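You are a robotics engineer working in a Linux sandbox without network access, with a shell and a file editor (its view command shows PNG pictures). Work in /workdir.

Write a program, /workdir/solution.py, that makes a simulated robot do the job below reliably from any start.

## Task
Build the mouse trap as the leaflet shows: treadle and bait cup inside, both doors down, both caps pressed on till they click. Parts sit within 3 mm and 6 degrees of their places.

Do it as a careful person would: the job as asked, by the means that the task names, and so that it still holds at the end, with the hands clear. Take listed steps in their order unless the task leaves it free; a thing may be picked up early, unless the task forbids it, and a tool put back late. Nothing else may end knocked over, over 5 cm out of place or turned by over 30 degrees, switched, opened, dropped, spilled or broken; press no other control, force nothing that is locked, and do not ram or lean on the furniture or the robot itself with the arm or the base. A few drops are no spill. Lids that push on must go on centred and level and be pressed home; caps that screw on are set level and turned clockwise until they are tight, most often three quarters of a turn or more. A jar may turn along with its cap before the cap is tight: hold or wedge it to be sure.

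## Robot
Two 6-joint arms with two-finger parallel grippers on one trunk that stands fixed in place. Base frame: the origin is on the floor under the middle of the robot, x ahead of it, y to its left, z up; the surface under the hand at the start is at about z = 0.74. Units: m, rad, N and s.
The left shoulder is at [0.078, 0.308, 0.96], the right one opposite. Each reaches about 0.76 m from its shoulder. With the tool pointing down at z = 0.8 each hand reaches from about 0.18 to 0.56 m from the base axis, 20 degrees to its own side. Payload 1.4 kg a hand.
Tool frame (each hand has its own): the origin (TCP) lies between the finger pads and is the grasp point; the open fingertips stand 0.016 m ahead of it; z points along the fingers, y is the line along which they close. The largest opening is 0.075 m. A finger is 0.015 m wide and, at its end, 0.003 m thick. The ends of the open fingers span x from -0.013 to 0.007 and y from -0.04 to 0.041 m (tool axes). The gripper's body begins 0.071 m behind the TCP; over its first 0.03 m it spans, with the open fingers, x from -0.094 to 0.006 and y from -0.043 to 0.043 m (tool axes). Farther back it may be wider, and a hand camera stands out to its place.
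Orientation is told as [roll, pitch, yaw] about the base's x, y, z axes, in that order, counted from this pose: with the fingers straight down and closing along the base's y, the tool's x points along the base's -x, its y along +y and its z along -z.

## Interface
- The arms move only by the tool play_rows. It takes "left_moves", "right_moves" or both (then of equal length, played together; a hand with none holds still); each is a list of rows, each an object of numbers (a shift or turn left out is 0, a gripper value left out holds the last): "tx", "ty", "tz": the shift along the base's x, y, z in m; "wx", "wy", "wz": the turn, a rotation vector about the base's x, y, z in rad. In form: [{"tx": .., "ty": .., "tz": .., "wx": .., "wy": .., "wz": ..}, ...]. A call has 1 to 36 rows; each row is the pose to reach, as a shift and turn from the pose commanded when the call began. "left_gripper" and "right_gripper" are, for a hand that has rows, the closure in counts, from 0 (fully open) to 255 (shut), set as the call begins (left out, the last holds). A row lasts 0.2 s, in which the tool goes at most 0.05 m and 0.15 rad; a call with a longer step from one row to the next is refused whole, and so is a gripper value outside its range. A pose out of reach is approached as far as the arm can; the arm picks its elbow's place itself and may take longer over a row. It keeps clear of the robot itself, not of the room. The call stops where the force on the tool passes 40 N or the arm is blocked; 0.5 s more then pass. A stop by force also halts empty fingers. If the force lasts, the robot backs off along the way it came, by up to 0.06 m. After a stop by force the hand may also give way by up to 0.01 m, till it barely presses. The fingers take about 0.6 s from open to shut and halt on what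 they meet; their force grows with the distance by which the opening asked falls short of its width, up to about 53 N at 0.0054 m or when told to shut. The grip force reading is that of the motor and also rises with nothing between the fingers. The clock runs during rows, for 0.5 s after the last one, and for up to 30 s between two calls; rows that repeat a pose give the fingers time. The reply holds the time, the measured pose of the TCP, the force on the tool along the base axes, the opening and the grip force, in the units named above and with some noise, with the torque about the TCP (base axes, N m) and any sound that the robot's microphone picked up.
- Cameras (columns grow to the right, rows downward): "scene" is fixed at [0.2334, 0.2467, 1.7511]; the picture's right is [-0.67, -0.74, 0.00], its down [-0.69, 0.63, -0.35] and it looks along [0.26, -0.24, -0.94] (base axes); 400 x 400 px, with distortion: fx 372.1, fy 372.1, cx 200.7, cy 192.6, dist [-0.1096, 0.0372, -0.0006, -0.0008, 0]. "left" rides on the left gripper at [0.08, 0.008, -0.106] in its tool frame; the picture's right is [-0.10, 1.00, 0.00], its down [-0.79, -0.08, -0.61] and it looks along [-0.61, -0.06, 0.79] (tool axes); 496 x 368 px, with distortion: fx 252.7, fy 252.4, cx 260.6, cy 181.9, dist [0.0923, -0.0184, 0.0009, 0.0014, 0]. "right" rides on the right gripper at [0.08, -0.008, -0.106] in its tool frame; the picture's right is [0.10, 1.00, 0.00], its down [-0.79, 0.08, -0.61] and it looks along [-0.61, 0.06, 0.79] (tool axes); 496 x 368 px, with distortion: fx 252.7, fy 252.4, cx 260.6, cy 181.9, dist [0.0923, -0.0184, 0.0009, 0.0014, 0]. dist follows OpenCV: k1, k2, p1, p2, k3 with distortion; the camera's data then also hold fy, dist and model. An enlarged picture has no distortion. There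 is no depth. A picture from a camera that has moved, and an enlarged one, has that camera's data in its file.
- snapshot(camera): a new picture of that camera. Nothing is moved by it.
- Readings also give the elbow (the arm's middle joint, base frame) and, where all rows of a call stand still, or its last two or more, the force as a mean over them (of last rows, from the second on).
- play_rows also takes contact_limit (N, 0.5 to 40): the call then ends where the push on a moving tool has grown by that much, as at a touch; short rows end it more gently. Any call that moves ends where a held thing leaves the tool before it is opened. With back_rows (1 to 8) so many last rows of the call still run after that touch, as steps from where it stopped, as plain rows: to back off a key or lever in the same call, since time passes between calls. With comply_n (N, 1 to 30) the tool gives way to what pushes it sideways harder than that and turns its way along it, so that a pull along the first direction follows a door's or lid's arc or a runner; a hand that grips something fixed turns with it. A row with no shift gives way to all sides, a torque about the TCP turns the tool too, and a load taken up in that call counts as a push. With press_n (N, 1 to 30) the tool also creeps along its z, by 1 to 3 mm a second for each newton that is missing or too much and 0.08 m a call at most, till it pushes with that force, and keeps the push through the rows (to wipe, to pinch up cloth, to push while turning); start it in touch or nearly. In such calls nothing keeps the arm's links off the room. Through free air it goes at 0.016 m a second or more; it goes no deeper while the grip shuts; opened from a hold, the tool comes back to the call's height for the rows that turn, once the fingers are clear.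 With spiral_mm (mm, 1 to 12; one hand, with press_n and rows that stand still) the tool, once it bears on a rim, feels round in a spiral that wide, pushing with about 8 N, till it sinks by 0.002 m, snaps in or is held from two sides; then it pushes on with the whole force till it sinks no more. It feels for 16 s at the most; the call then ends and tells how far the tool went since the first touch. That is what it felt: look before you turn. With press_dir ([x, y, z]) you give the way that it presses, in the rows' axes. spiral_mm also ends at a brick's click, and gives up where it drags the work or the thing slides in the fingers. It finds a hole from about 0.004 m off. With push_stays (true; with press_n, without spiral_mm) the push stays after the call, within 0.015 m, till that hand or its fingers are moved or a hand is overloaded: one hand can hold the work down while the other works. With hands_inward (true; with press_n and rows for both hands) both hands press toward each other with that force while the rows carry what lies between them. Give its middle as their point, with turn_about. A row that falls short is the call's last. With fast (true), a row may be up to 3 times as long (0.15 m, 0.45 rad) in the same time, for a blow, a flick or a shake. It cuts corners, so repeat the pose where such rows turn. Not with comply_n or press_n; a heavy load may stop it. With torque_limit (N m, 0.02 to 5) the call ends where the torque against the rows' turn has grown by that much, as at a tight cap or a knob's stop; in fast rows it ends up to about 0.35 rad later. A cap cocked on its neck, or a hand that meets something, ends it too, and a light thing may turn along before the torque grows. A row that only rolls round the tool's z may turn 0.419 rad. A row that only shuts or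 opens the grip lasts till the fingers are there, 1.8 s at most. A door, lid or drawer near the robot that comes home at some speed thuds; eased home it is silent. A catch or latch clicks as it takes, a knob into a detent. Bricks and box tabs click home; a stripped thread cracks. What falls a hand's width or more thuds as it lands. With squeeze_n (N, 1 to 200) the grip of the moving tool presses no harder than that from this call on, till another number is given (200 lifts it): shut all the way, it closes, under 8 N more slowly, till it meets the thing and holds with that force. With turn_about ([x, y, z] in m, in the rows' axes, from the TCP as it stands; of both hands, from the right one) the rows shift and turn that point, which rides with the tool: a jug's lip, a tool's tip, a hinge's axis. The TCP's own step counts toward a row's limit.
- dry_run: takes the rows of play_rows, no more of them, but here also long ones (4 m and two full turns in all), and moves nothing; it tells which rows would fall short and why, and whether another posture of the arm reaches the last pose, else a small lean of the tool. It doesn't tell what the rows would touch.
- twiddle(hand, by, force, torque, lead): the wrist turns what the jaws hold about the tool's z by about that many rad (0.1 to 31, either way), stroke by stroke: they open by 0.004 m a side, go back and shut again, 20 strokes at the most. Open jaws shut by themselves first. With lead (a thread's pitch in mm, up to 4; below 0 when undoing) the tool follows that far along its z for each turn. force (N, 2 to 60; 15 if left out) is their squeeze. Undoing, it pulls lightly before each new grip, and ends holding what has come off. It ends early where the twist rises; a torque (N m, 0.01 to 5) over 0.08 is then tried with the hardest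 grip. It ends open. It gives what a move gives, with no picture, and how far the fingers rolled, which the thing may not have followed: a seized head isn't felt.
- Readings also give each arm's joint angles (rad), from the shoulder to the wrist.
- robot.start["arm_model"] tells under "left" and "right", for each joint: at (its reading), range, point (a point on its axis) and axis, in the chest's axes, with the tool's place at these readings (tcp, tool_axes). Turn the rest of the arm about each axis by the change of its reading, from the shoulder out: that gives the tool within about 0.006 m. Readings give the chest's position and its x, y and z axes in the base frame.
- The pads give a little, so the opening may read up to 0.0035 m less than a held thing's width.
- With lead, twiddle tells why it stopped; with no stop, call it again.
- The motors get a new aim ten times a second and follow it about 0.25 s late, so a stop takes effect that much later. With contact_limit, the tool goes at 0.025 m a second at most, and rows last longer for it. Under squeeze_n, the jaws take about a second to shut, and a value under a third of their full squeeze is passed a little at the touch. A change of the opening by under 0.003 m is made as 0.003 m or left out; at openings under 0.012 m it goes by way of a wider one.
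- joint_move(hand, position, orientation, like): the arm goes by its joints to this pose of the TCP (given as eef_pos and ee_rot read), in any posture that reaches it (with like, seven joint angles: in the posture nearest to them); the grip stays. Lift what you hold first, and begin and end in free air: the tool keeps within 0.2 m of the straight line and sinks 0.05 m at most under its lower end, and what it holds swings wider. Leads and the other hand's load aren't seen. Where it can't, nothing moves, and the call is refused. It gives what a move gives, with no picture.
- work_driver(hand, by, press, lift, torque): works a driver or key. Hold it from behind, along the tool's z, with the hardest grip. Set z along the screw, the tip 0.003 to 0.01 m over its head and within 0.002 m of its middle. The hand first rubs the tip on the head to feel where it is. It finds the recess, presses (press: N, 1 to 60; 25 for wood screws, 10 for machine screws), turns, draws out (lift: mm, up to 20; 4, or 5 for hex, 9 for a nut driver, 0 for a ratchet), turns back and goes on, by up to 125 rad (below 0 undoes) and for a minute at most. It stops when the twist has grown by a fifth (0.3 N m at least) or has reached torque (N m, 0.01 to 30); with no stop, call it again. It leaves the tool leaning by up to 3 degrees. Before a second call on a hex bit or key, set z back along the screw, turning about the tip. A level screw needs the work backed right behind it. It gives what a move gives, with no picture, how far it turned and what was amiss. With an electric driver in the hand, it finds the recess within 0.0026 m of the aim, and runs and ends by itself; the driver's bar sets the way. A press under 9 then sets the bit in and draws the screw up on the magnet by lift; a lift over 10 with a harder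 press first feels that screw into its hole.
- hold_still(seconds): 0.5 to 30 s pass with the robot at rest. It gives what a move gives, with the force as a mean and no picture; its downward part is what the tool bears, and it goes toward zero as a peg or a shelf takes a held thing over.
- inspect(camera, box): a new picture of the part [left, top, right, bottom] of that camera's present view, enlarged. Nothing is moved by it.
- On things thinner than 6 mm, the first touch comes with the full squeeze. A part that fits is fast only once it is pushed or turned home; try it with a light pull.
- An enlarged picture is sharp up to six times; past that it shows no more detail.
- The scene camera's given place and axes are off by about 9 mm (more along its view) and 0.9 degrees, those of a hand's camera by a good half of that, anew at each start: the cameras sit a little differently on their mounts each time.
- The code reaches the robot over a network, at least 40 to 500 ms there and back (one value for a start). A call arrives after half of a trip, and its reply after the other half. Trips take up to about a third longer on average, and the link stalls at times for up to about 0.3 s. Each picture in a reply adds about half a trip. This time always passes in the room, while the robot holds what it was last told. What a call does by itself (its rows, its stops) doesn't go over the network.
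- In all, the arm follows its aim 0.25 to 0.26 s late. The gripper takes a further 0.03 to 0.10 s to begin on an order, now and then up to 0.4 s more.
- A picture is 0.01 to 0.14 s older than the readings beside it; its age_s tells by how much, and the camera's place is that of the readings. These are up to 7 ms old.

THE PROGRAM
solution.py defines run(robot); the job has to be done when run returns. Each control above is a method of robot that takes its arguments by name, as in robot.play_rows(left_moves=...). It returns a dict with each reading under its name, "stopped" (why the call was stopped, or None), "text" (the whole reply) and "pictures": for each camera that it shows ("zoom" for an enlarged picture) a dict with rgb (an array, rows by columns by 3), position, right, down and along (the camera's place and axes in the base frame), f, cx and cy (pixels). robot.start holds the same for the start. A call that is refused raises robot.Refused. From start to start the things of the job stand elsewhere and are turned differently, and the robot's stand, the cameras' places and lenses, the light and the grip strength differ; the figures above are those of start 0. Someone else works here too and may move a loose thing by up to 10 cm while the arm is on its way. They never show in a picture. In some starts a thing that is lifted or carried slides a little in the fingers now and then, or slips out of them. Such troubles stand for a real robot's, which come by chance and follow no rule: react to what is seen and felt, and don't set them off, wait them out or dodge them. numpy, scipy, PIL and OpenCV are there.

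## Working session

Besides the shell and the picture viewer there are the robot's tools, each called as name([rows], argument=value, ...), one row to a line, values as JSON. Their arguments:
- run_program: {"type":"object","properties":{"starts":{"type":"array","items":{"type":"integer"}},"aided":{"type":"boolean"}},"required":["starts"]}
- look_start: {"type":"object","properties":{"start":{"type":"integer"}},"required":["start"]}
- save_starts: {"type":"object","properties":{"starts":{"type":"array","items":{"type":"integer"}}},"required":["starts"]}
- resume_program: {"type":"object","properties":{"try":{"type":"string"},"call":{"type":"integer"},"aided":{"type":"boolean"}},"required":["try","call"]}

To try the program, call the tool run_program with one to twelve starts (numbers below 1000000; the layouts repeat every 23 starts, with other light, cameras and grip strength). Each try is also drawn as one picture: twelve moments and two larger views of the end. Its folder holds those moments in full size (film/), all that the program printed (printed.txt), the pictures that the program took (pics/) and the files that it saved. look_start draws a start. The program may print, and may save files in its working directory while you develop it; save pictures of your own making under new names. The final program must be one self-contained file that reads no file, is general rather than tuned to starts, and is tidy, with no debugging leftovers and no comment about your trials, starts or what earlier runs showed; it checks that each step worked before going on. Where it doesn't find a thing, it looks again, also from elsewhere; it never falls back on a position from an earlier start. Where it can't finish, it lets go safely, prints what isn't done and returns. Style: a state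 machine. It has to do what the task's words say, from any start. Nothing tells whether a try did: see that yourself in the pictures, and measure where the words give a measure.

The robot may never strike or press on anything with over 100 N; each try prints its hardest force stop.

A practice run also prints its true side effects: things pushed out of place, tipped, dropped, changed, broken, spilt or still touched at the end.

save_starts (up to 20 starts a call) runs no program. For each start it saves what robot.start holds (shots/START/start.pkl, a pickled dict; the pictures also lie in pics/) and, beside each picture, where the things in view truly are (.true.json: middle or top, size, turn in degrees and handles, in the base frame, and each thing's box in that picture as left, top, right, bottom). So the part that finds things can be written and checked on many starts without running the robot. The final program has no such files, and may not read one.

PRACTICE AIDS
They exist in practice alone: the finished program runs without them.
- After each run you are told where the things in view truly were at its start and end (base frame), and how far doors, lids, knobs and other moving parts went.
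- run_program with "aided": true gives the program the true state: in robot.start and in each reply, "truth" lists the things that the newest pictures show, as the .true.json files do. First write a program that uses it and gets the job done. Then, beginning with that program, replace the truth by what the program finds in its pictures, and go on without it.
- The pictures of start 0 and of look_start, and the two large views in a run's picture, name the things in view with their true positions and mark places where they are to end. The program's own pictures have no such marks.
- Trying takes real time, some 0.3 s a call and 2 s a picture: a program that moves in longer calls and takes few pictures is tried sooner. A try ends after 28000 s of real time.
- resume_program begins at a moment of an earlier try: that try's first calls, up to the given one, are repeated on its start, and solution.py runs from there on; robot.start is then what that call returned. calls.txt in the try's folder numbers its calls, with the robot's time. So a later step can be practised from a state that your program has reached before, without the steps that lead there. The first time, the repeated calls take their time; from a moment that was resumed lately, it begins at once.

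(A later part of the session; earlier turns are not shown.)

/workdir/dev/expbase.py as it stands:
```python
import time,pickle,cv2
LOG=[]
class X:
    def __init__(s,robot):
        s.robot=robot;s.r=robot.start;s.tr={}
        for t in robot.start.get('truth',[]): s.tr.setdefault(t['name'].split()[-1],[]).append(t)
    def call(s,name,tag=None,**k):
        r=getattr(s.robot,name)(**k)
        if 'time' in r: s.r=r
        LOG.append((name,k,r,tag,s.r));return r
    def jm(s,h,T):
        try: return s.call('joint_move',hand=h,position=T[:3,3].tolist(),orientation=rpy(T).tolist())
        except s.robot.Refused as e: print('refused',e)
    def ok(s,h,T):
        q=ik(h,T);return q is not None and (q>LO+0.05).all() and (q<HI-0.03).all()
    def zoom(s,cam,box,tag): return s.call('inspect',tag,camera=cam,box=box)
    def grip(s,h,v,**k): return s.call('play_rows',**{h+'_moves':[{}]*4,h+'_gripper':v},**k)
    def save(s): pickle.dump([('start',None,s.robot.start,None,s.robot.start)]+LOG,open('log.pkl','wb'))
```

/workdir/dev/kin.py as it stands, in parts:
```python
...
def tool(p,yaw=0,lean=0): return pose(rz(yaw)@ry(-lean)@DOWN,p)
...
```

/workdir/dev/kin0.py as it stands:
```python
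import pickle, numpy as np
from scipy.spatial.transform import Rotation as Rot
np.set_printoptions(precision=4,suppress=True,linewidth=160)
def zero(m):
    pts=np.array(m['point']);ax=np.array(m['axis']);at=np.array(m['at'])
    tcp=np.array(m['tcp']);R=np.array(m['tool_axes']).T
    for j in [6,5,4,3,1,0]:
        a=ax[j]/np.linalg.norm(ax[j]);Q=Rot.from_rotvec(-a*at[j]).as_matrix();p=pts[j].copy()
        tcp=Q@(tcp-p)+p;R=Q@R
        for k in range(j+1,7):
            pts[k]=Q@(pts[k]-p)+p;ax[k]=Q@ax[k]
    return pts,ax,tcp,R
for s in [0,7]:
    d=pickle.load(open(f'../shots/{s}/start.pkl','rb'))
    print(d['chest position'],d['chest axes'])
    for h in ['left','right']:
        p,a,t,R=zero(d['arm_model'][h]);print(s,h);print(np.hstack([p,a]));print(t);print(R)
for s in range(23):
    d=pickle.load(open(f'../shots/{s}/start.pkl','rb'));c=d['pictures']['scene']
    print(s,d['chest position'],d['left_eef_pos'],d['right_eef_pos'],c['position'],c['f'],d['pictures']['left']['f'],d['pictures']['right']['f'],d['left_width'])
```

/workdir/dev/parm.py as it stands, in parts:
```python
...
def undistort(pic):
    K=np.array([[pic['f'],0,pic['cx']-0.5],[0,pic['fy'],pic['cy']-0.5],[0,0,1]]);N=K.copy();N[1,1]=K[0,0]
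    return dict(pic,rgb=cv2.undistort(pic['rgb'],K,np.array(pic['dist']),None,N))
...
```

View /tmp/a.png

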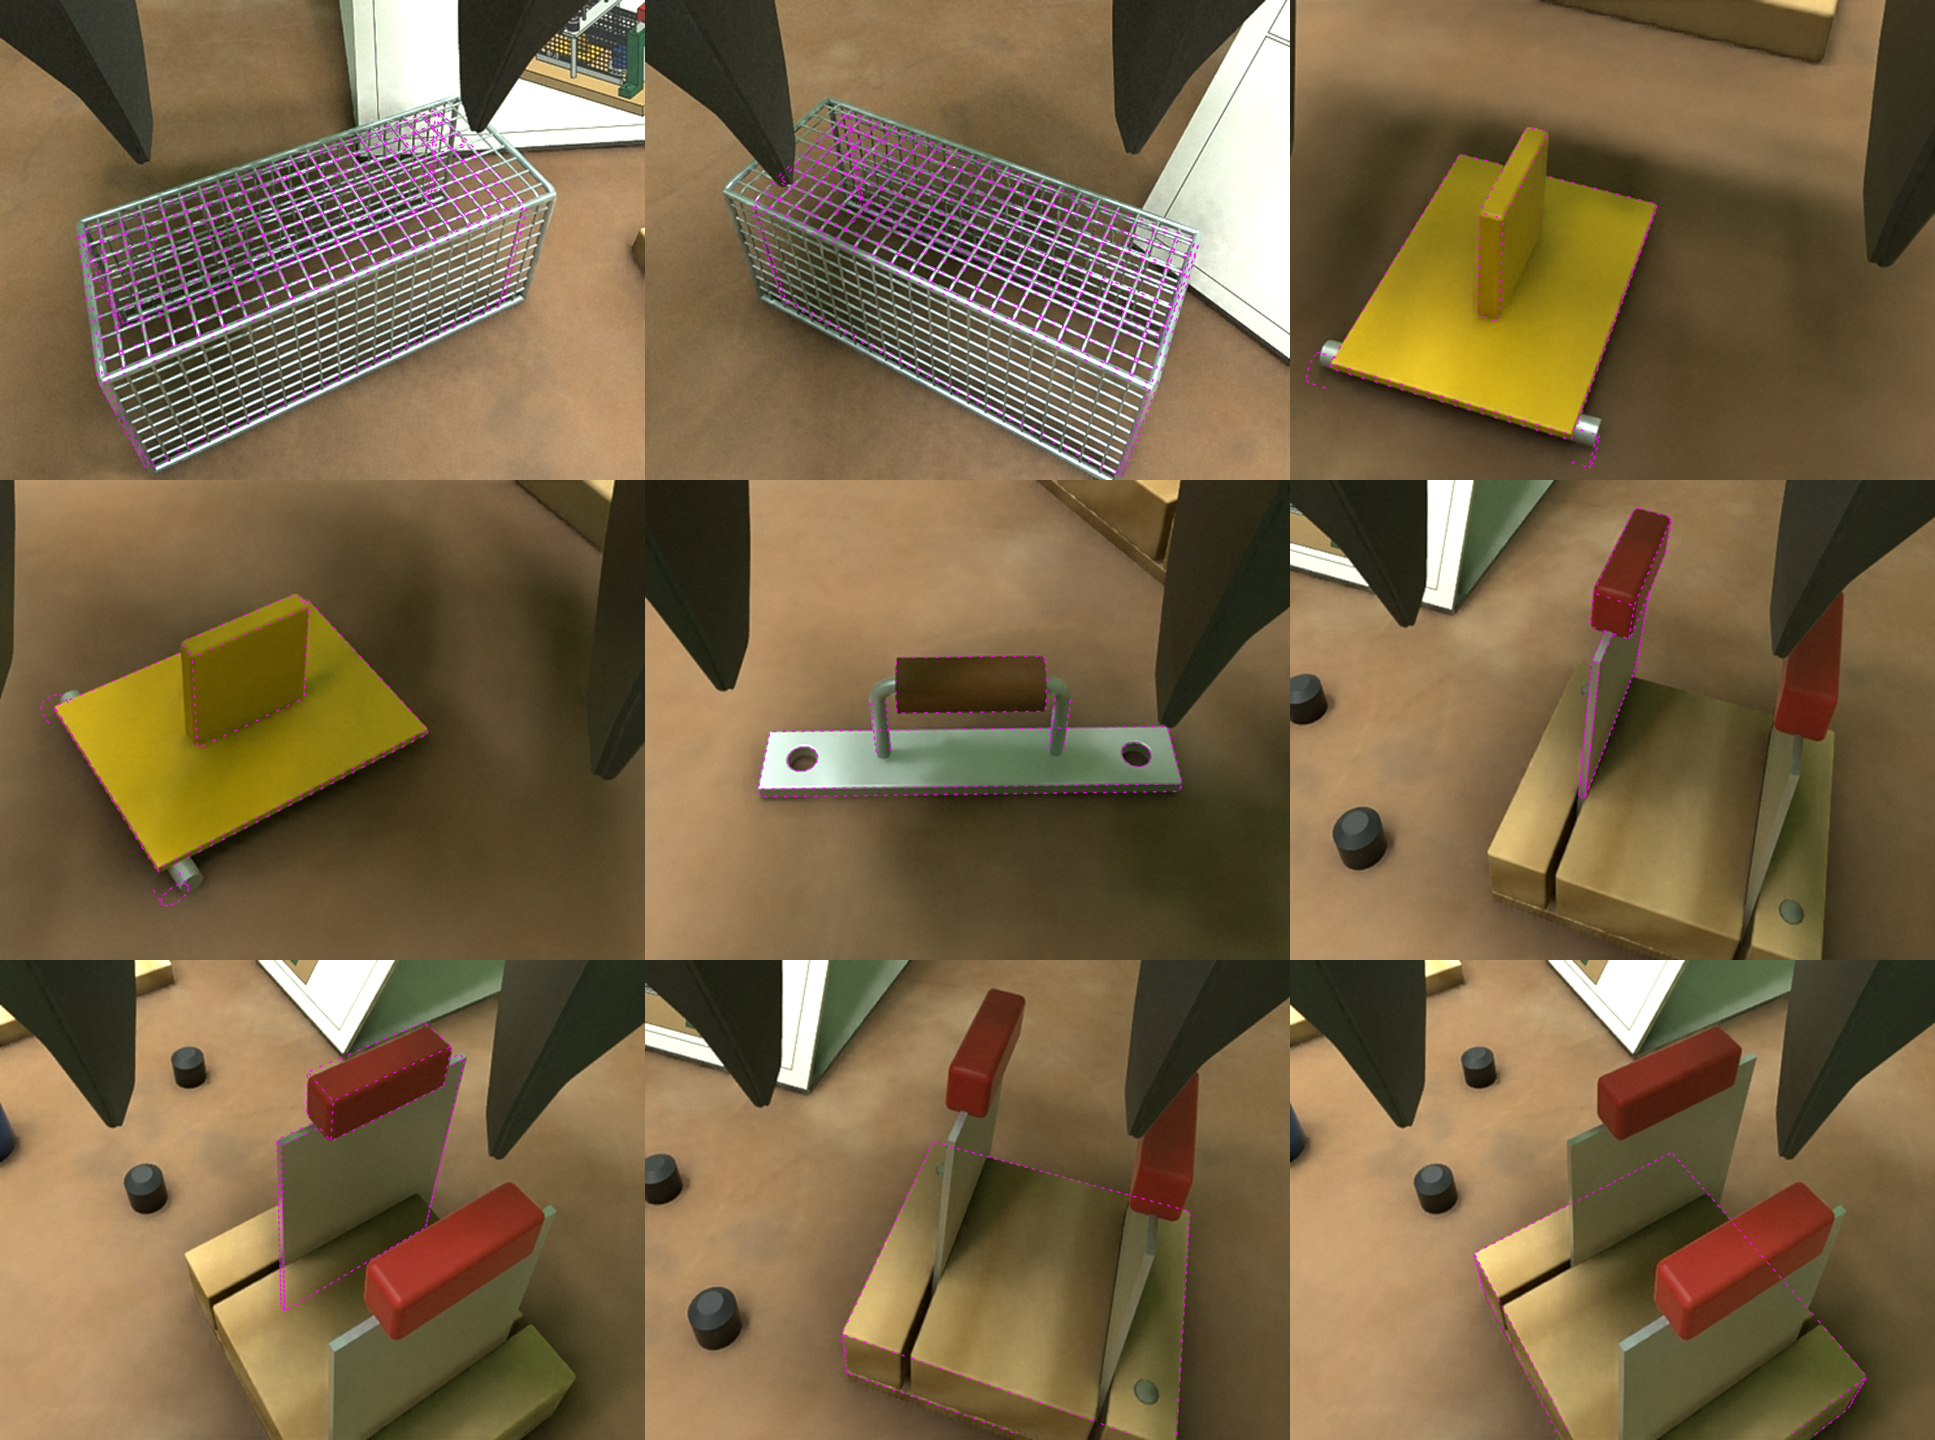

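```bash
mkdir -p /workdir/src; cd /workdir/src; cat > a_geo.py <<'EOF'
"""Builds the mouse trap of the leaflet with two arms.

Every thing has a small solid model. The scene camera finds the things, the hand cameras measure them by
laying the models' edges on the pictures, and views of the board calibrate both arms as the work goes on.
A state machine plans each step, carries it out under the hand's camera and checks it before the next.
"""
import cv2
import numpy as np
from scipy.spatial import ConvexHull
from scipy.spatial.transform import Rotation

MM = 1e-3
DEG = np.pi / 180
TABLE_Z = 0.74


# ---------------------------------------------------------------- poses

def unit(v):
    return v / np.maximum(np.linalg.norm(v, axis=-1, keepdims=True), 1e-12)


def turn(axis, angle):
    """Pose (or stack of poses) that turns about axis 0, 1 or 2."""
    c, s = np.cos(angle), np.sin(angle)
    i, j = (axis + 1) % 3, (axis + 2) % 3
    T = np.zeros(np.shape(angle) + (4, 4))
    T[..., axis, axis] = T[..., 3, 3] = 1
    T[..., i, i], T[..., i, j], T[..., j, i], T[..., j, j] = c, -s, s, c
    return T


def shift(x=0.0, y=0.0, z=0.0):
    T = np.eye(4)
    T[:3, 3] = x, y, z
    return T


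def pose(R, p=(0, 0, 0)):
    T = shift(*p)
    T[:3, :3] = R
    return T


def flat(x, y, z, yaw):
    return shift(x, y, z) @ turn(2, yaw)


def yaw_of(T):
    return np.arctan2(T[1, 0] - T[0, 1], T[0, 0] + T[1, 1])


def inv(T):
    return pose(T[:3, :3].T, -T[:3, :3].T @ T[:3, 3])


def apply(T, points):
    return np.asarray(points) @ T[:3, :3].T + T[:3, 3]


def exp6(d):
    return pose(Rotation.from_rotvec(d[3:]).as_matrix(), d[:3])


def log6(T):
    return np.r_[T[:3, 3], Rotation.from_matrix(T[:3, :3]).as_rotvec()]


def gap(A, B):
    """Distance and angle between two poses."""
    d = log6(inv(A) @ B)
    return np.linalg.norm(d[:3]), np.linalg.norm(d[3:])


def blend(A, B, share):
    return A @ exp6(share * log6(inv(A) @ B))


def carried(T):
    """Matrix that takes a small motion told in frame T into T's parent frame."""
    R, A = T[:3, :3], np.zeros((6, 6))
    A[:3, :3] = A[3:, 3:] = R
    A[:3, 3:] = np.cross(T[:3, 3], R.T).T
    return A


def belief(mm, degrees):
    """Information matrix of a pose from its uncertainty along and about its own axes."""
    return np.diag(1 / np.r_[np.ones(3) * mm * MM, np.ones(3) * degrees * DEG] ** 2)


# ---------------------------------------------------------------- arm kinematics

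SIDE = {"left": 1.0, "right": -1.0}
DOWN = turn(1, np.pi)
LOW = np.array([-2.583, -1.536, 0.035, -1.536, 0.035, -2.059])
HIGH = np.array([3.019, 2.059, 3.054, 1.536, 3.107, 2.059])
UPPER_ARM, FOREARM, WRIST, TOOL = 0.264, (-0.06, 0, 0.245), 0.074, (0.044, 0, 0.1663)


def arm_base(name):
    return np.array([0.06, 0.3 * SIDE[name], 0.96])


def links(name, q):
    """Frames of the shoulder, elbow, both wrist joints and the tool."""
    s = SIDE[name]
    shoulder = shift(*arm_base(name)) @ turn(2, -s * q[..., 0]) @ shift(0.02) @ turn(1, q[..., 1])
    elbow = shoulder @ shift(z=UPPER_ARM) @ turn(1, q[..., 2])
    pitch = elbow @ shift(*FOREARM) @ turn(1, q[..., 3])
    swing = pitch @ shift(z=WRIST) @ turn(0, s * (np.pi / 2 - q[..., 4]))
    return shoulder, elbow, pitch, swing, swing @ turn(2, -s * q[..., 5]) @ shift(*TOOL)


def forward(name, q):
    return links(name, q)[-1]


def inverse(name, T):
    """Joint angles for a tool pose or a stack of them; not a number where it is out of reach."""
    s, R = SIDE[name], T[..., :3, :3]
    w = T[..., :3, 3] - R @ TOOL - arm_base(name)
    heading = np.arctan2(w[..., 1], w[..., 0])
    R = turn(2, -heading)[..., :3, :3] @ R
    swing = np.arcsin(np.clip(-R[..., 1, 2], -1, 1))
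    pitch = np.arctan2(R[..., 0, 2], R[..., 2, 2]) % (2 * np.pi)
    R = (turn(0, -swing) @ turn(1, -pitch))[..., :3, :3] @ R
    out, up = np.hypot(w[..., 0], w[..., 1]) - 0.02 - WRIST * np.sin(pitch), w[..., 2] - WRIST * np.cos(pitch)
    fore = np.linalg.norm(FOREARM)
    c = (out ** 2 + up ** 2 - UPPER_ARM ** 2 - fore ** 2) / (2 * UPPER_ARM * fore)
    bend = np.where(np.abs(c) <= 1, np.arccos(np.clip(c, -1, 1)), np.nan)
    shoulder = np.arctan2(out, up) - np.arctan2(fore * np.sin(bend), UPPER_ARM + fore * c)
    elbow = bend + np.arctan2(-FOREARM[0], FOREARM[2])
    return np.stack([-s * heading, shoulder, elbow, pitch - shoulder - elbow, np.pi / 2 - s * swing,
                     -s * np.arctan2(R[..., 1, 0], R[..., 0, 0])], -1)


def within_limits(q, spare=0.08, elbow=0.45):
    return (q > LOW + spare).all(-1) & (q < HIGH - spare).all(-1) & (q[..., 2] > elbow)


def gravity_load(name, q):
    """Torque of the arm's weight on each joint, in N m."""
    frames = links(name, q)[:4]
    centres = [apply(T, c) for T, c in zip(frames, [(0, 0, 0.13), (-0.05, 0, 0.12), (0, 0, 0.05), (0, 0, 0.06)])]
    axes = [T[:3, 1] for T in frames[:3]] + [-SIDE[name] * frames[3][:3, 0]]
    load = np.zeros(6)
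    for j, (T, axis) in enumerate(zip(frames, axes)):
        arm = sum(weight * (c - T[:3, 3]) for weight, c in zip((14.4, 9.6, 7.8, 7.4)[j:], centres[j:]))
        load[j + 1] = arm[0] * axis[1] - arm[1] * axis[0]
    return load


def tool_pose(p, yaw=0.0, lean=0.0):
    """The tool at p, its camera behind it as seen along yaw, its fingers leaning ahead by lean."""
    return flat(*p, yaw) @ turn(1, -lean) @ DOWN

EOF
cat > b_shape.py <<'EOF'

# ---------------------------------------------------------------- solid models

# Directions in log colour in which a material stands out from wood and table.
PLAIN, GREY, BLACK = (0, 0, 0), (-0.7, 0, 0.7), (-0.6, -0.6, -0.6)
GREEN, YELLOW, RED = (-0.7, 0.7, 0), (0.3, 0.5, -0.8), (0.7, -0.7, 0)
X, Y, Z = np.eye(3)


class Shape:
    """Convex solids, for hiding and clearance, and points along their edges. It is built in mm."""

    def __init__(self, step=3.0, cue=PLAIN):
        self.step, self.cue = step, cue
        self.solids, self.corners, self.rows, self.ribs = [], [], [], []

    def solid(self, points):
        """Adds a solid and returns its edges as (end, end, normal, normal)."""
        hull = ConvexHull(np.array(points, float))
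        N = hull.equations
        self.solids.append(N[np.unique(N.round(4) + 0.0, axis=0, return_index=True)[1]] * [1, 1, 1, MM])
        self.corners.append(hull.points[hull.vertices] * MM)
        edges = [(*hull.points[np.intersect1d(hull.simplices[i], hull.simplices[j])], N[i, :3], N[j, :3])
                 for i, near in enumerate(hull.neighbors) for j in near if j > i and N[i, :3] @ N[j, :3] < 0.999]
        self.ribs += [np.linspace(a, b, int(np.linalg.norm(b - a) / 4) + 2) * MM for a, b, _, _ in edges]
        return edges

    def mark(self, p, tangent, n1, n2, radius, limb, weight, hole=False):
        one = np.ones((len(p), 1))
        self.rows.append(np.hstack([p * MM, one * tangent, one * n1, one * n2,
                                    one * [radius * MM, limb, weight, hole], one * self.cue]))

    def edge(self, a, b, n1, n2, radius=0.0, weight=1.0, limb=0):
        a, b, n1, n2 = (np.array(v, float) for v in (a, b, n1, n2))
        count = max(1, int(np.linalg.norm(b - a) / self.step + 0.37))
        points = a + (np.arange(count)[:, None] + 0.5) / count * (b - a)
        self.mark(points - radius * (n1 + n2) / (1 + n1 @ n2), unit(b - a), n1, n2, radius, limb, weight)

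    def block(self, points, radius=0.0, weight=1.0):
        for edge in self.solid(points):
            if weight:
                self.edge(*edge, radius, weight)

    def box(self, xs, ys, zs, radius=0.0, weight=1.0):
        self.block([(x, y, z) for x in xs for y in ys for z in zs], radius, weight)

    def circle(self, centre, axis, radius, n1=(-1, 0), n2=(0, 1)):
        """n1 and n2 are the normals of its two faces as (outward, along the axis); left out, it is a hole."""
        count = max(12, int(2 * np.pi * radius / self.step))
        a = (np.arange(count)[:, None] + 0.5) * 2 * np.pi / count
        out = np.cos(a) * np.roll(axis, 1) + np.sin(a) * np.roll(axis, 2)
        m1, m2 = (unit(n[0] * out + n[1] * axis) for n in (n1, n2))
        self.mark(centre + radius * out, np.cross(axis, out), m1, m2, 0, 0, 1, hole=n1[0] < 0)

    def rod(self, a, b, radius, weight=1.0):
        for side in (-1, 1):
            self.edge(a, b, np.zeros(3), np.zeros(3), radius, weight, side)

    def lathe(self, foot, axis, profile, solid=True, seen=True):
        """A convex turned body; profile lists (radius, height) from the foot up."""
        a = np.arange(12)[:, None] * np.pi / 6
        out = np.cos(a) * np.roll(axis, 1) + np.sin(a) * np.roll(axis, 2)
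        if solid:
            self.solid(np.vstack([foot + h * axis + r * out for r, h in profile]))
        normals = [(0, -1)] + [(h1 - h0, r0 - r1) for (r0, h0), (r1, h1) in zip(profile, profile[1:])] + [(0, 1)]
        for k, (r, h) in enumerate(profile if seen else []):
            self.circle(foot + h * axis, axis, r, normals[k], normals[k + 1])
            if k and profile[k - 1][0] == r:
                self.rod(foot + profile[k - 1][1] * axis, foot + h * axis, r)

    def done(self, opaque=True):
        """Packs the solids and drops the edges that lie inside the body or in a flat face of it."""
        self.opaque = opaque and bool(self.solids)
        if self.solids:
            self.planes = np.vstack(self.solids)
            self.first = np.cumsum([0] + [len(s) for s in self.solids[:-1]])
            ribs = np.vstack(self.ribs)
            self.skin = ribs[np.unique(np.rint(ribs / (2.5 * MM)), axis=0, return_index=True)[1]]
            self.hull = np.vstack(self.corners)
            self.low, self.high = self.hull.min(0), self.hull.max(0)
            self.middle, self.size = (self.low + self.high) / 2, np.linalg.norm(self.high - self.low)
        if self.rows:
            E = np.vstack(self.rows)
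            if self.opaque:
                n1, n2 = E[:, 6:9], E[:, 9:12]
                sharp = E[:, :3] + E[:, 12:13] * (n1 + n2) / (1 + (n1 * n2).sum(1, keepdims=True))
                a, b, c = (self.distance(sharp + 0.15 * MM * d) < 0 for d in (n1 - n2, n2 - n1, n1 + n2))
                E = E[(E[:, 13] != 0) | (E[:, 15] != 0) | ~(a | b | c) | (c & (a != b))]
            self.points, self.tangent, self.n1, self.n2 = E[:, :3], E[:, 3:6], E[:, 6:9], E[:, 9:12]
            self.radius, self.limb, self.weight, self.cues = E[:, 12:13], E[:, 13], E[:, 14], E[:, 16:19]
            self.one_colour = len(np.unique(self.cues, axis=0)) == 1
        return self

    def distance(self, points):
        """A lower bound of each point's distance from the solids; below 0 inside."""
        return np.maximum.reduceat(points @ self.planes[:, :3].T + self.planes[:, 3], self.first, axis=1).min(1)

    def hides(self, eye, points, grow=0.0):
        """Which points this shape, grown a little, hides from the eye."""
        if not self.opaque or not len(points):
            return np.zeros(len(points), bool)
        rate = (points - eye) @ self.planes[:, :3].T
        rate[np.abs(rate) < 1e-12] = 1e-12
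        s = (grow - self.planes[:, :3] @ eye - self.planes[:, 3]) / rate
        enter = np.maximum.reduceat(np.where(rate < 0, s, 0), self.first, axis=1)
        leave = np.minimum.reduceat(np.where(rate > 0, s, 1), self.first, axis=1)
        return (enter < leave).any(1)

    def contour(self, eye):
        """The edge points as the eye sees them: place, facing it, on an outline, outward direction."""
        view = unit(eye - self.points)
        f1, f2 = (self.n1 * view).sum(1), (self.n2 * view).sum(1)
        side, mid = unit(np.cross(self.tangent, view)), unit(self.n1 + self.n2)
        side *= np.where(self.limb != 0, self.limb, np.sign((side * mid).sum(1)))[:, None]
        rim = (self.limb != 0) | (f1 * f2 < 0)
        facing = (self.limb != 0) | (np.maximum(f1, f2) > 0.03)
        return self.points + self.radius * np.where(rim[:, None], side, mid), facing, rim, side


BOARD_TOP = 14 * MM
POST_Y, POST_TOP, GUIDE_X, FORK_X, RING_X = 43.0, 73.6, 78.8, -45.4, 38.0
AXLE_X, GUIDE_TOP, TUNNEL_TOP, PLATE_TOP = -23.6, 78.0, 60.0, 3.2


def board_shape():
    """Origin in the middle of the top face, x towards the ring."""
    s = Shape(3.0)
    s.box((-110, 110), (-58, 58), (-14, 0), 1.3, 0.7)
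    for b in (-1, 1):
        s.cue = GREY
        s.lathe((0, b * POST_Y, 0), Z, [(3, 0), (3, POST_TOP - 1.4), (2, POST_TOP)])
        s.block([(x, b * y, z) for x in (-60, 60)
                 for y, z in [(28.6, 0), (32.6, 0), (32.6, 9), (30.5, 9), (28.6, 4.9)]], weight=0.6)
        for a in (-1, 1):
            s.cue = GREY
            s.lathe((a * GUIDE_X, b * 44, 0), Z, [(2.9, 0), (2.9, 9.5), (1.7, 11)])
            s.cue = BLACK
            s.block([(FORK_X + a * x, b * y, z) for y in (19.7, 24.3)
                     for x, z in [(2.8, 0), (6.1, 0), (6.1, 9.1), (5.4, 9.1), (2.8, 5.2)]])
    s.lathe((RING_X, 0, 0), Z, [(16.4, 0), (16.4, 7)], solid=False)
    s.circle((RING_X, 0, 7), Z, 13.9)
    return s.done()


def treadle_shape():
    s = Shape(2.0, YELLOW)
    s.box((-24.6, 25.6), (-18.4, 18.4), (4.6, 6.1))
    s.box((-8.7, 11.8), (-1.8, 1.8), (6.1, 27.6), 0.4)
    s.box((20, 25), (-10, 10), (0, 4.6), weight=0)
    s.cue = GREY
    for b in (-1, 1):
        s.lathe((AXLE_X, b * 18.4, 2.3), b * Y, [(2.3, 0), (2.3, 3.6)])
    return s.done()


def cup_shape():
    s = Shape(2.0, GREY)
    s.lathe((0, 0, 0), Z, [(10.9, 0), (12, 1.4), (12, 23.9)])
    s.circle((0, 0, 23.9), Z, 9.9)
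    return s.done()


def guide_shape():
    s = Shape(3.0, GREEN)
    for b in (-1, 1):
        s.box((-8, 8), (b * 32.2, b * 36.4), (0, GUIDE_TOP))
        s.box((-8, 8), (b * 36.4, b * 52), (0, 9.4))
        s.circle((0, b * 44, 9.4), Z, 3.45)
        s.box((b * 4.2, b * 8), (-26.2, 26.2), (57.8, GUIDE_TOP))
        for a in (-1, 1):
            s.box((a * 4.2, a * 8), (b * 26.2, b * 32.2), (0, GUIDE_TOP))
    return s.done()


def tunnel_shape():
    s = Shape(4.0, GREY)
    x, y, z, r = 69, 27, 59, 1.0
    s.box((-70, 70), (-28, 28), (58, TUNNEL_TOP), weight=0)
    for b in (-1, 1):
        s.box((-70, 70), (b * 26, b * 28), (0, TUNNEL_TOP), weight=0)
        s.rod((-x, b * y, z), (x, b * y, z), r)
        s.rod((-x, b * y, r), (x, b * y, r), r)
        s.rod((b * x, -y, z), (b * x, y, z), r)
        for a in (-1, 1):
            s.rod((a * x, b * y, r), (a * x, b * y, z), r)
    return s.done(opaque=False)


def door_shape():
    s = Shape(3.0, GREY)
    s.box((-1.2, 1.2), (-31, 31), (0, 87.4))
    s.cue = RED
    s.box((-6.1, 6.1), (-19.6, 19.6), (86, 102), 1.5)
    return s.done()


def handle_shape():
    s = Shape(2.5, GREY)
    s.box((-9, 9), (-53, 53), (0, PLATE_TOP))
    for b in (-1, 1):
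        s.circle((0, b * POST_Y, PLATE_TOP), Z, 3.76)
        s.rod((0, b * 22.1, 5), (0, b * 22.1, 26.5), 1.85)
        s.lathe((0, b * 22.1, PLATE_TOP), Z, [(1.85, 0), (1.85, 28)], seen=False)
    s.cue = PLAIN
    s.lathe((0, -17, 31.5), Y, [(6.45, 0), (6.45, 34)])
    return s.done()


def cap_shape():
    s = Shape(1.5, BLACK)
    s.lathe((0, 0, 0), Z, [(7.5, 0), (7.5, 13.25), (4, 16.3)])
    return s.done()


def rack_shape():
    s = Shape(3.0)
    s.box((-49.5, 49.5), (-41, 41), (0, 25), 0.7)
    return s.done()


def finger_outline(width):
    """The edges of both fingers that the hand's own camera sees, in the tool frame."""
    s = Shape(1.5, BLACK)
    w = width / MM / 2
    for b in (-1, 1):
        near = [(6.13, b * (w + 2.82), 15.7), (6.35, b * (w + 7.53), -11.1), (6.68, b * (w + 14.29), -28)]
        far = [(-4.68, b * w, 16.1), (-17.2, b * w, 2), (-32.63, b * (w + 1.05), -15)]
        for k in range(2):
            s.edge(near[k], near[k + 1], X, (-0.6, 0.8 * b, 0))
            s.edge(far[k], far[k + 1], -b * Y, unit(Z - X))
        s.edge((6, b * (w + 0.3), 16.41), (6, b * (w + 2.52), 16.41), X, Z, weight=3)
    return s.done()


GRIPPERS = {}


def gripper_shape(width):
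    """Fingers, body and camera in the tool frame."""
    w = round(width / MM) / 2
    if w not in GRIPPERS:
        s = Shape()
        levels = [(16.4, -4.7, 2.9), (-11, -29, 7.6), (-30, -50, 15.5), (-47, -86, 29), (-63, -90, 29)]
        for b in (-1, 1):
            for pair in zip(levels, levels[1:]):
                s.solid([(x, b * y, z) for z, far, thick in pair for x in (far, 6.5) for y in (w, w + thick)])
        s.box((-94, 7), (-50, 50), (-90, -56), weight=0)
        s.lathe((-44, 0, -195), Z, [(32, 0), (32, 105)], seen=False)
        s.box((-20, 80), (-14, 14), (-123, -110), weight=0)
        s.solid([(88 + x, y, -117 + z) for y in (-21, 21) for x, z in [(17, 0), (-17, 0), (0, 17), (0, -17)]])
        GRIPPERS[w] = s.done()
    return GRIPPERS[w]

EOF
cat > c_vis.py <<'EOF'

# ---------------------------------------------------------------- measuring in pictures

def sample(image, uv):
    return cv2.remap(image, uv[..., 0].astype(np.float32), uv[..., 1].astype(np.float32), cv2.INTER_LINEAR,
                     borderMode=cv2.BORDER_REPLICATE)


class View:
    """A picture without distortion. T is the camera's pose as the robot reports it."""

    def __init__(self, picture):
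        self.rgb, self.f = picture["rgb"], picture["f"]
        self.centre = np.array([picture["cx"], picture["cy"]]) - 0.5
        self.size = np.array(self.rgb.shape[1::-1])
        if "dist" in picture:
            K = np.array([[self.f, 0, self.centre[0]], [0, self.f, self.centre[1]], [0, 0, 1]])
            lens = K.copy()
            lens[1, 1] = picture["fy"]
            self.rgb = cv2.undistort(self.rgb, lens, np.array(picture["dist"], float), None, K)
        u, _, vt = np.linalg.svd(np.array([picture["right"], picture["down"], picture["along"]]).T)
        self.T = pose(u @ vt, picture["position"])
        self.tone = np.sqrt(self.rgb.astype(np.float32) + 6)
        self.cache = {}

    def pixels(self, points):
        return self.centre + self.f * points[..., :2] / np.maximum(points[..., 2:], 1e-3)

    def rays(self, uv):
        uv = np.asarray(uv, float)
        return np.concatenate([(uv - self.centre) / self.f, np.ones(uv.shape[:-1] + (1,))], -1)

    def shows(self, uv, margin=0):
        return (uv >= margin).all(-1) & (uv <= self.size - 1 - margin).all(-1)

    def smooth(self, blur):
        if blur not in self.cache:
            self.cache[blur] = cv2.GaussianBlur(self.tone, (0, 0), blur)
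        return self.cache[blur]

    def field(self, blur):
        """Edge direction, as a doubled angle, times a strength that saturates."""
        if ("field", blur) not in self.cache:
            gx, gy = (cv2.Sobel(self.smooth(1.0), -1, 1 - k, k) / 8 for k in (0, 1))
            xx, yy, xy = (gx * gx).sum(2), (gy * gy).sum(2), (gx * gy).sum(2)
            F = np.dstack([xx - yy, 2 * xy]) / (xx + yy + 0.03)[..., None]
            self.cache["field", blur] = cv2.GaussianBlur(F, (0, 0), blur) * max(1.0, blur / 1.5)
        return self.cache["field", blur]


def outline(view, shape, T, screens=()):
    """The visible edge points of a shape at pose T in the camera's frame.

    screens lists (shape, pose, grow) of what may hide it. Returns each point's index, place in the shape,
    pixel, normal in the picture and the colour cue that holds across it.
    """
    eye = inv(T)[:3, 3]
    P, facing, rim, side = shape.contour(eye)
    C = apply(T, P)
    uv = view.pixels(C)
    i = np.flatnonzero(facing & (C[:, 2] > 0.02) & view.shows(uv, 3))
    sharp = P + shape.radius * (shape.n1 + shape.n2)
    i = i[~shape.hides(eye, sharp[i] + 0.5 * MM * unit(eye - sharp[i]), -0.1 * MM)]
    for other, at, grow in screens:
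        back = inv(at)
        i = i[~other.hides(back[:3, 3], apply(back, C[i] - (0.5 * MM + 2 * grow) * unit(C[i])), grow)]
    along = view.pixels(C[i] + 1e-4 * shape.tangent[i] @ T[:3, :3].T) - uv[i]
    long = np.linalg.norm(along, axis=1) > 0.25e-4 * view.f / C[i, 2]
    i, along = i[long], unit(along[long])
    normal = np.c_[along[:, 1], -along[:, 0]]
    outward = view.pixels(C[i] + 1e-4 * side[i] @ T[:3, :3].T) - uv[i]
    normal *= np.where((outward * normal).sum(1) < 0, -1, 1)[:, None]
    cue = shape.cues[i] * rim[i, None]
    if shape.one_colour:
        beside = sharp[i] + 0.7 * MM * side[i]
        cue[shape.hides(eye, beside + 0.3 * unit(beside - eye))] = 0
    return i, P[i], uv[i], normal, cue


def crossings(view, uv, normal, cue, width):
    """The four strongest edges that cross each normal near its point: offsets in pixels and strengths."""
    blur = 0.7 if width < 2 else 1.2 if width < 5 else 2.0
    step = max(0.5, blur / 2)
    count = int((2.5 * width + 1) / step) + 2
    s = step * np.arange(-count, count + 1)
    line, along = uv[:, None] + s[:, None] * normal[:, None], np.c_[-normal[:, 1], normal[:, 0]][:, None]
    a, b, c = (sample(view.smooth(blur), line + k * 1.5 * blur * along) for k in (-1, 0, 1))
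    profile = (a + b + c) / 3
    slope = np.linalg.norm(profile[:, 2:] - profile[:, :-2], axis=2) / (2 * step)
    before, mid, after = slope[:, :-2], slope[:, 1:-1], slope[:, 2:]
    askew = np.linalg.norm(c - a, axis=2)[:, 2:-2] / (3 * blur)
    level = mid * max(blur, 1.0)
    power = level ** 2 / (level ** 2 + 0.15 ** 2) * (1 + 0.1 * np.minimum(level, 2)) / 1.2
    power *= (mid > before) & (mid >= after) & (askew < 0.6 * mid)
    change = np.log(profile[:, :-4] / profile[:, 4:])
    power *= np.clip(1 + 6 * (change * cue[:, None]).sum(2) / (np.linalg.norm(change, axis=2) + 0.01), 0.2, 1)
    offset = s[2:-2] + step * np.clip(0.5 * (before - after) / np.minimum(before - 2 * mid + after, -1e-6), -0.5, 0.5)
    best = np.argsort(-power, axis=1)[:, :4]
    return np.take_along_axis(offset, best, 1), np.take_along_axis(power, best, 1)


def slopes(view, T, P, normal):
    """How each point moves along its normal with a small motion of the shape in its own frame."""
    C = apply(T, P)
    g = np.c_[normal, -(normal * C[:, :2]).sum(1) / C[:, 2]] * (view.f / C[:, 2:]) @ T[:3, :3]
    return np.c_[g, np.cross(P, g)]


class Match:
    """A fitted pose, its information matrix, the share of edge points that agree, and their number."""

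    def __init__(self, T, information, quality, count):
        self.T, self.information, self.quality, self.count = T, information, quality, count


def fit(views, shape, T, prior, screens=(), widths=(4, 2.5, 1.5, 1), mean=None):
    """Moves pose T till the shape's edges lie on those of the pictures, held to mean by the prior."""
    mean = T if mean is None else mean
    for width in widths:
        found = []
        for view in views:
            i, P, uv, normal, cue = outline(view, shape, T, screens)
            if len(i):
                offset, power = crossings(view, uv, normal, cue, width)
                found.append((view, P, normal, (uv * normal).sum(1)[:, None] + offset, power, shape.weight[i]))
        if not found:
            return Match(T, prior, 0.0, 0)
        for _ in range(5):
            H, b, agree, count = prior.copy(), -prior @ log6(inv(mean) @ T), 0.0, 0.0
            for view, P, normal, goal, power, weight in found:
                error = goal - (view.pixels(apply(T, P)) * normal).sum(1)[:, None]
                like = power * np.exp(-0.5 * (error / width) ** 2)
                share = like / (like.sum(1, keepdims=True) + 0.15) * weight[:, None] / (2 * width ** 2)
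                J = slopes(view, T, P, normal)
                H += J.T @ (J * share.sum(1)[:, None])
                b += J.T @ (share * error).sum(1)
                agree += weight @ (power * np.exp(-0.5 * (error / 1.2) ** 2)).max(1)
                count += weight.sum()
            T = T @ exp6(np.linalg.solve(H, b))
    return Match(T, H, agree / count, count)


def window(image, low, high):
    """The part of an image between two pixels, black beyond its border."""
    M = np.array([[1, 0, -low[0]], [0, 1, -low[1]]], float)
    return cv2.warpAffine(image, M, (int(high[0] - low[0]), int(high[1] - low[1])), flags=cv2.INTER_NEAREST)


def slide(view, shape, T, reach, screens=(), blur=2.0):
    """The best shift of a shape in the picture within reach pixels, and how well the edges agree there."""
    i, _, uv, n, _ = outline(view, shape, T, screens)
    if len(i) < 8:
        return np.zeros(2), 0.0
    reach, p = int(reach), np.rint(uv).astype(int)
    low, high, weight = p.min(0), p.max(0) + 1, shape.weight[i] / shape.weight[i].sum()
    kernel = np.zeros((high[1] - low[1], high[0] - low[0], 2), np.float32)
    np.add.at(kernel, (p[:, 1] - low[1], p[:, 0] - low[0]),
              np.c_[n[:, 0] ** 2 - n[:, 1] ** 2, 2 * n[:, 0] * n[:, 1]] * weight[:, None])
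    score = cv2.matchTemplate(window(view.field(blur), low - reach, high + reach), kernel, cv2.TM_CCORR)
    _, best, _, at = cv2.minMaxLoc(score)
    return np.array(at, float) - reach, best


def swung(view, shape, T, offset):
    """Pose T swung about the camera so that the shape moves by offset in the picture."""
    uv = np.clip(view.pixels(apply(T, shape.points.mean(0))), 0, view.size)
    return exp6(np.r_[0, 0, 0, np.cross(unit(view.rays(uv)), unit(view.rays(uv + offset)))]) @ T


def glided(view, shape, T, offset, normal):
    """Pose T moved in the plane with that normal so that the shape moves by offset in the picture."""
    middle = apply(T, shape.middle)
    ray = view.rays(view.pixels(middle) + offset)
    return shift(*(ray * (normal @ middle) / (normal @ ray) - middle)) @ T

EOF
cat > ../dev/dbg.py <<'EOF'
import pickle,glob,sys,os,time
np.set_printoptions(precision=4,suppress=True,linewidth=170)
def draw(view,items,scale=1.0,flip=True,gain=1.5):
    im=cv2.resize(np.clip(view.rgb[:,:,::-1]*float(gain),0,255).astype(np.uint8),None,fx=scale,fy=scale,interpolation=cv2.INTER_CUBIC)
    for k,it in enumerate(items):
        shape,T=it[:2];others=it[2] if len(it)>2 else ()
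        i,X,uv,n,rim=outline(view,shape,T,others)
        for p,m in zip((uv+0.5)*scale-0.5,n):
            t=np.array([-m[1],m[0]])*1.0
            cv2.line(im,tuple(np.rint((p-t)*16).astype(int).tolist()),tuple(np.rint((p+t)*16).astype(int).tolist()),[(255,0,255),(255,255,0),(0,0,255),(0,255,255)][k%4],1,cv2.LINE_AA,4)
    return np.ascontiguousarray(im[::-1,::-1]) if flip else im
def sheet(ims,name,n=3,labels=None):
    h=max(i.shape[0] for i in ims);w=max(i.shape[1] for i in ims)
    ims=[cv2.copyMakeBorder(i,0,h-i.shape[0],0,w-i.shape[1],cv2.BORDER_CONSTANT) for i in ims]
    if labels is not None:
        for i,l in zip(ims,labels): cv2.putText(i,str(l),(4,16),0,0.5,(0,255,255),1,cv2.LINE_AA)
    while len(ims)%n: ims.append(ims[0]*0)
    cv2.imwrite(name,np.vstack([np.hstack(ims[k:k+n]) for k in range(0,len(ims),n)]))
def truepose(t):
    n=t['name'].split()[-1]
    return flat(t['centre'][0],t['centre'][1],0.754 if n=='board' else 0.746 if n=='door' else 0.74,np.radians(t['yaw']))
EOF
cat > ../dev/lib.py <<'EOF'
import glob
for _f in sorted(glob.glob('/workdir/src/*.py'))+['/workdir/dev/dbg.py']: exec(compile(open(_f).read(),_f,'exec'))
EOF
cd ../dev; mkdir -p old; mv m[0-9]*.py exp[0-9]*.py kin.py kin0.py vis.py parm.py expbase.py old/; cat > t1.py <<'EOF'
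exec(open('lib.py').read())
from scipy.optimize import least_squares
out=pickle.load(open('cal.pkl','rb'))
d=pickle.load(open('../shots/0/start.pkl','rb'))
q=np.delete(d['left_joint angles'],2);print(forward('left',q)[:3,3],inverse('left',forward('left',q))-q,gravity_load('left',out[0][3]),gravity_load('left',out[2][3]))
def mount(h):
    s=SIDE[h];u,_,vt=np.linalg.svd(np.array([[-0.0975*s,0.9952,0],[-0.787,-0.0771*s,-0.6121],[-0.6092,-0.0596*s,0.7908]]).T);return pose(u@vt,(0.08,0.008*s,-0.106))
for h in SIDE:
    o=[x for x in out if x[1]==h]
    print('cam vs fk',np.round(np.mean([log6(inv(forward(h,x[3])@mount(h))@x[5]) for x in o],0)*1e3,2),np.round(np.std([log6(inv(forward(h,x[3])@mount(h))@x[5]) for x in o],0)*1e3,2),'cam vs eef',np.round(np.std([log6(inv(x[4]@mount(h))@x[5]) for x in o],0)*1e3,2))
for src in ('q','cam'):
 for st in (0,14,22,17):
  for h in SIDE:
    o=[x for x in out if x[0]==st and x[1]==h and x[2]=='cal' and x[8]>0.5 and x[3][2]>0.6]
    qs=[x[3] if src=='q' else inverse(h,x[5]@inv(mount(h))@shift(0,0,0.0006*0)) for x in o];tq=[gravity_load(h,q) for q in qs]
    def res(p):
        r=[]
        for x,q,t in zip(o,qs,tq):
            e=log6(inv(forward(h,q+p[:6]+p[12:18]*t)@mount(h)@exp6(p[6:12])@x[6])@x[9]@exp6(np.r_[p[18:20],0,0,0,p[20]]));r+=list(e/np.r_[[4e-4]*3,[1.5e-3]*3])
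        return np.r_[r,p[:6]/0.03,p[6:9]/0.005,p[9:12]/0.01,p[12:18]/0.03,p[18:20]/0.0004,p[20]/0.005]
    r=least_squares(res,np.zeros(21));p=r.x;e=r.fun[:-21].reshape(-1,6)*np.r_[[.4]*3,[.086]*3]
    print(src,st,h,len(o),'off',np.round(p[:6]*1e3),'comp',np.round(p[13:17]*1e3,1),'rms',np.round(e.std(0),2))
EOF
python3 t1.py
```

```text
[0.2877 0.4209 1.0091] [ 0. -0. -0.  0.  0.  0.] [ 0.      7.9547  5.3944  0.5764 -0.1382  0.    ] [ 0.     10.0109  5.1465  0.0885 -0.0968  0.    ]
cam vs fk [-0.04  0.58 -0.17  0.03 -0.01  0.17] [0.67 0.45 0.5  0.88 1.08 1.04] cam vs eef [0.67 0.39 0.43 0.68 1.   0.77]
cam vs fk [ 0.1   1.15 -0.32 -0.29 -0.17  0.04] [0.33 0.32 0.36 1.   1.09 1.14] cam vs eef [0.28 0.23 0.31 0.89 0.87 0.75]
q 0 left 14 off [ 14. -51.  75. -51.  22.  24.] comp [ 2.1 -7.7 12.1 41.4] rms [1.1  0.7  0.65 0.16 0.13 0.1 ]
q 0 right 11 off [  -2.   10. -181.  129.   43.    3.] comp [  3.8   5.8  27.5 -26.8] rms [ 8.03  5.41 10.73  0.94  1.22  0.19]
q 14 left 14 off [-21. -32.  45. -24. -61.  -8.] comp [ 1.7 -5.6 13.5 44.6] rms [0.79 0.54 0.68 0.11 0.09 0.09]
q 14 right 11 off [  6.   4. -10.   4.  25. -28.] comp [ 0.3  0.1  5.1 19.6] rms [0.99 0.74 0.38 0.08 0.05 0.11]
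q 22 left 14 off [ 7.  1. -2. -5. 17. -7.] comp [ 0.   1.1  4.4 17.1] rms [0.54 0.25 0.59 0.11 0.07 0.14]
q 22 right 14 off [-24.  33. -83.  52. -36. -66.] comp [-0.5  9.6  8.3 11.6] rms [0.93 0.33 0.71 0.11 0.09 0.14]
q 17 left 13 off [ -6.  44. -90.  54.   9. -19.] comp [-1.2 10.9  0.7  4.1] rms [0.84 0.65 0.48 0.16 0.12 0.13]
q 17 right 13 off [-18.  54. -30.  92.  -3. -44.] comp [-0.4 -7.4 33.6 32.9] rms [1.15 2.36 2.45 0.43 0.28 0.12]
cam 0 left 14 off [ 12. -52.  77. -53.  22.  23.] comp [ 2.1 -7.7 11.2 42.3] rms [0.96 0.68 0.47 0.16 0.15 0.08]
cam 0 right 11 off [  -3.   11. -132.  124.   43.    4.] comp [  3.6  -2.8  35.4 -33. ] rms [ 8.05  5.5  10.18  0.9   1.18  0.19]
cam 14 left 14 off [-21. -27.  36. -26. -61.  -7.] comp [ 1.4 -4.  10.6 40.2] rms [0.69 0.52 0.46 0.09 0.09 0.09]
cam 14 right 11 off [  7.   6. -14.   4.  25. -30.] comp [ 0.1  1.2  7.4 33. ] rms [0.94 0.62 0.36 0.07 0.06 0.11]
cam 22 left 14 off [ 9. -3. -7. -5. 17. -6.] comp [ 0.4  1.9  6.3 15.2] rms [0.42 0.34 0.44 0.08 0.08 0.12]
cam 22 right 14 off [-23.  38. -58.  50. -35. -68.] comp [-0.8  5.3  6.4 18.7] rms [0.75 0.43 0.62 0.11 0.09 0.11]
cam 17 left 13 off [ -4.  44. -78.  56.   9. -19.] comp [-1.3  8.3  5.7  4.3] rms [0.94 0.62 0.42 0.16 0.11 0.14]
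cam 17 right 13 off [-18.  60. -15.  90.  -4. -43.] comp [ -0.8 -10.3  32.5  31.4] rms [1.34 2.28 2.52 0.45 0.28 0.12]
```

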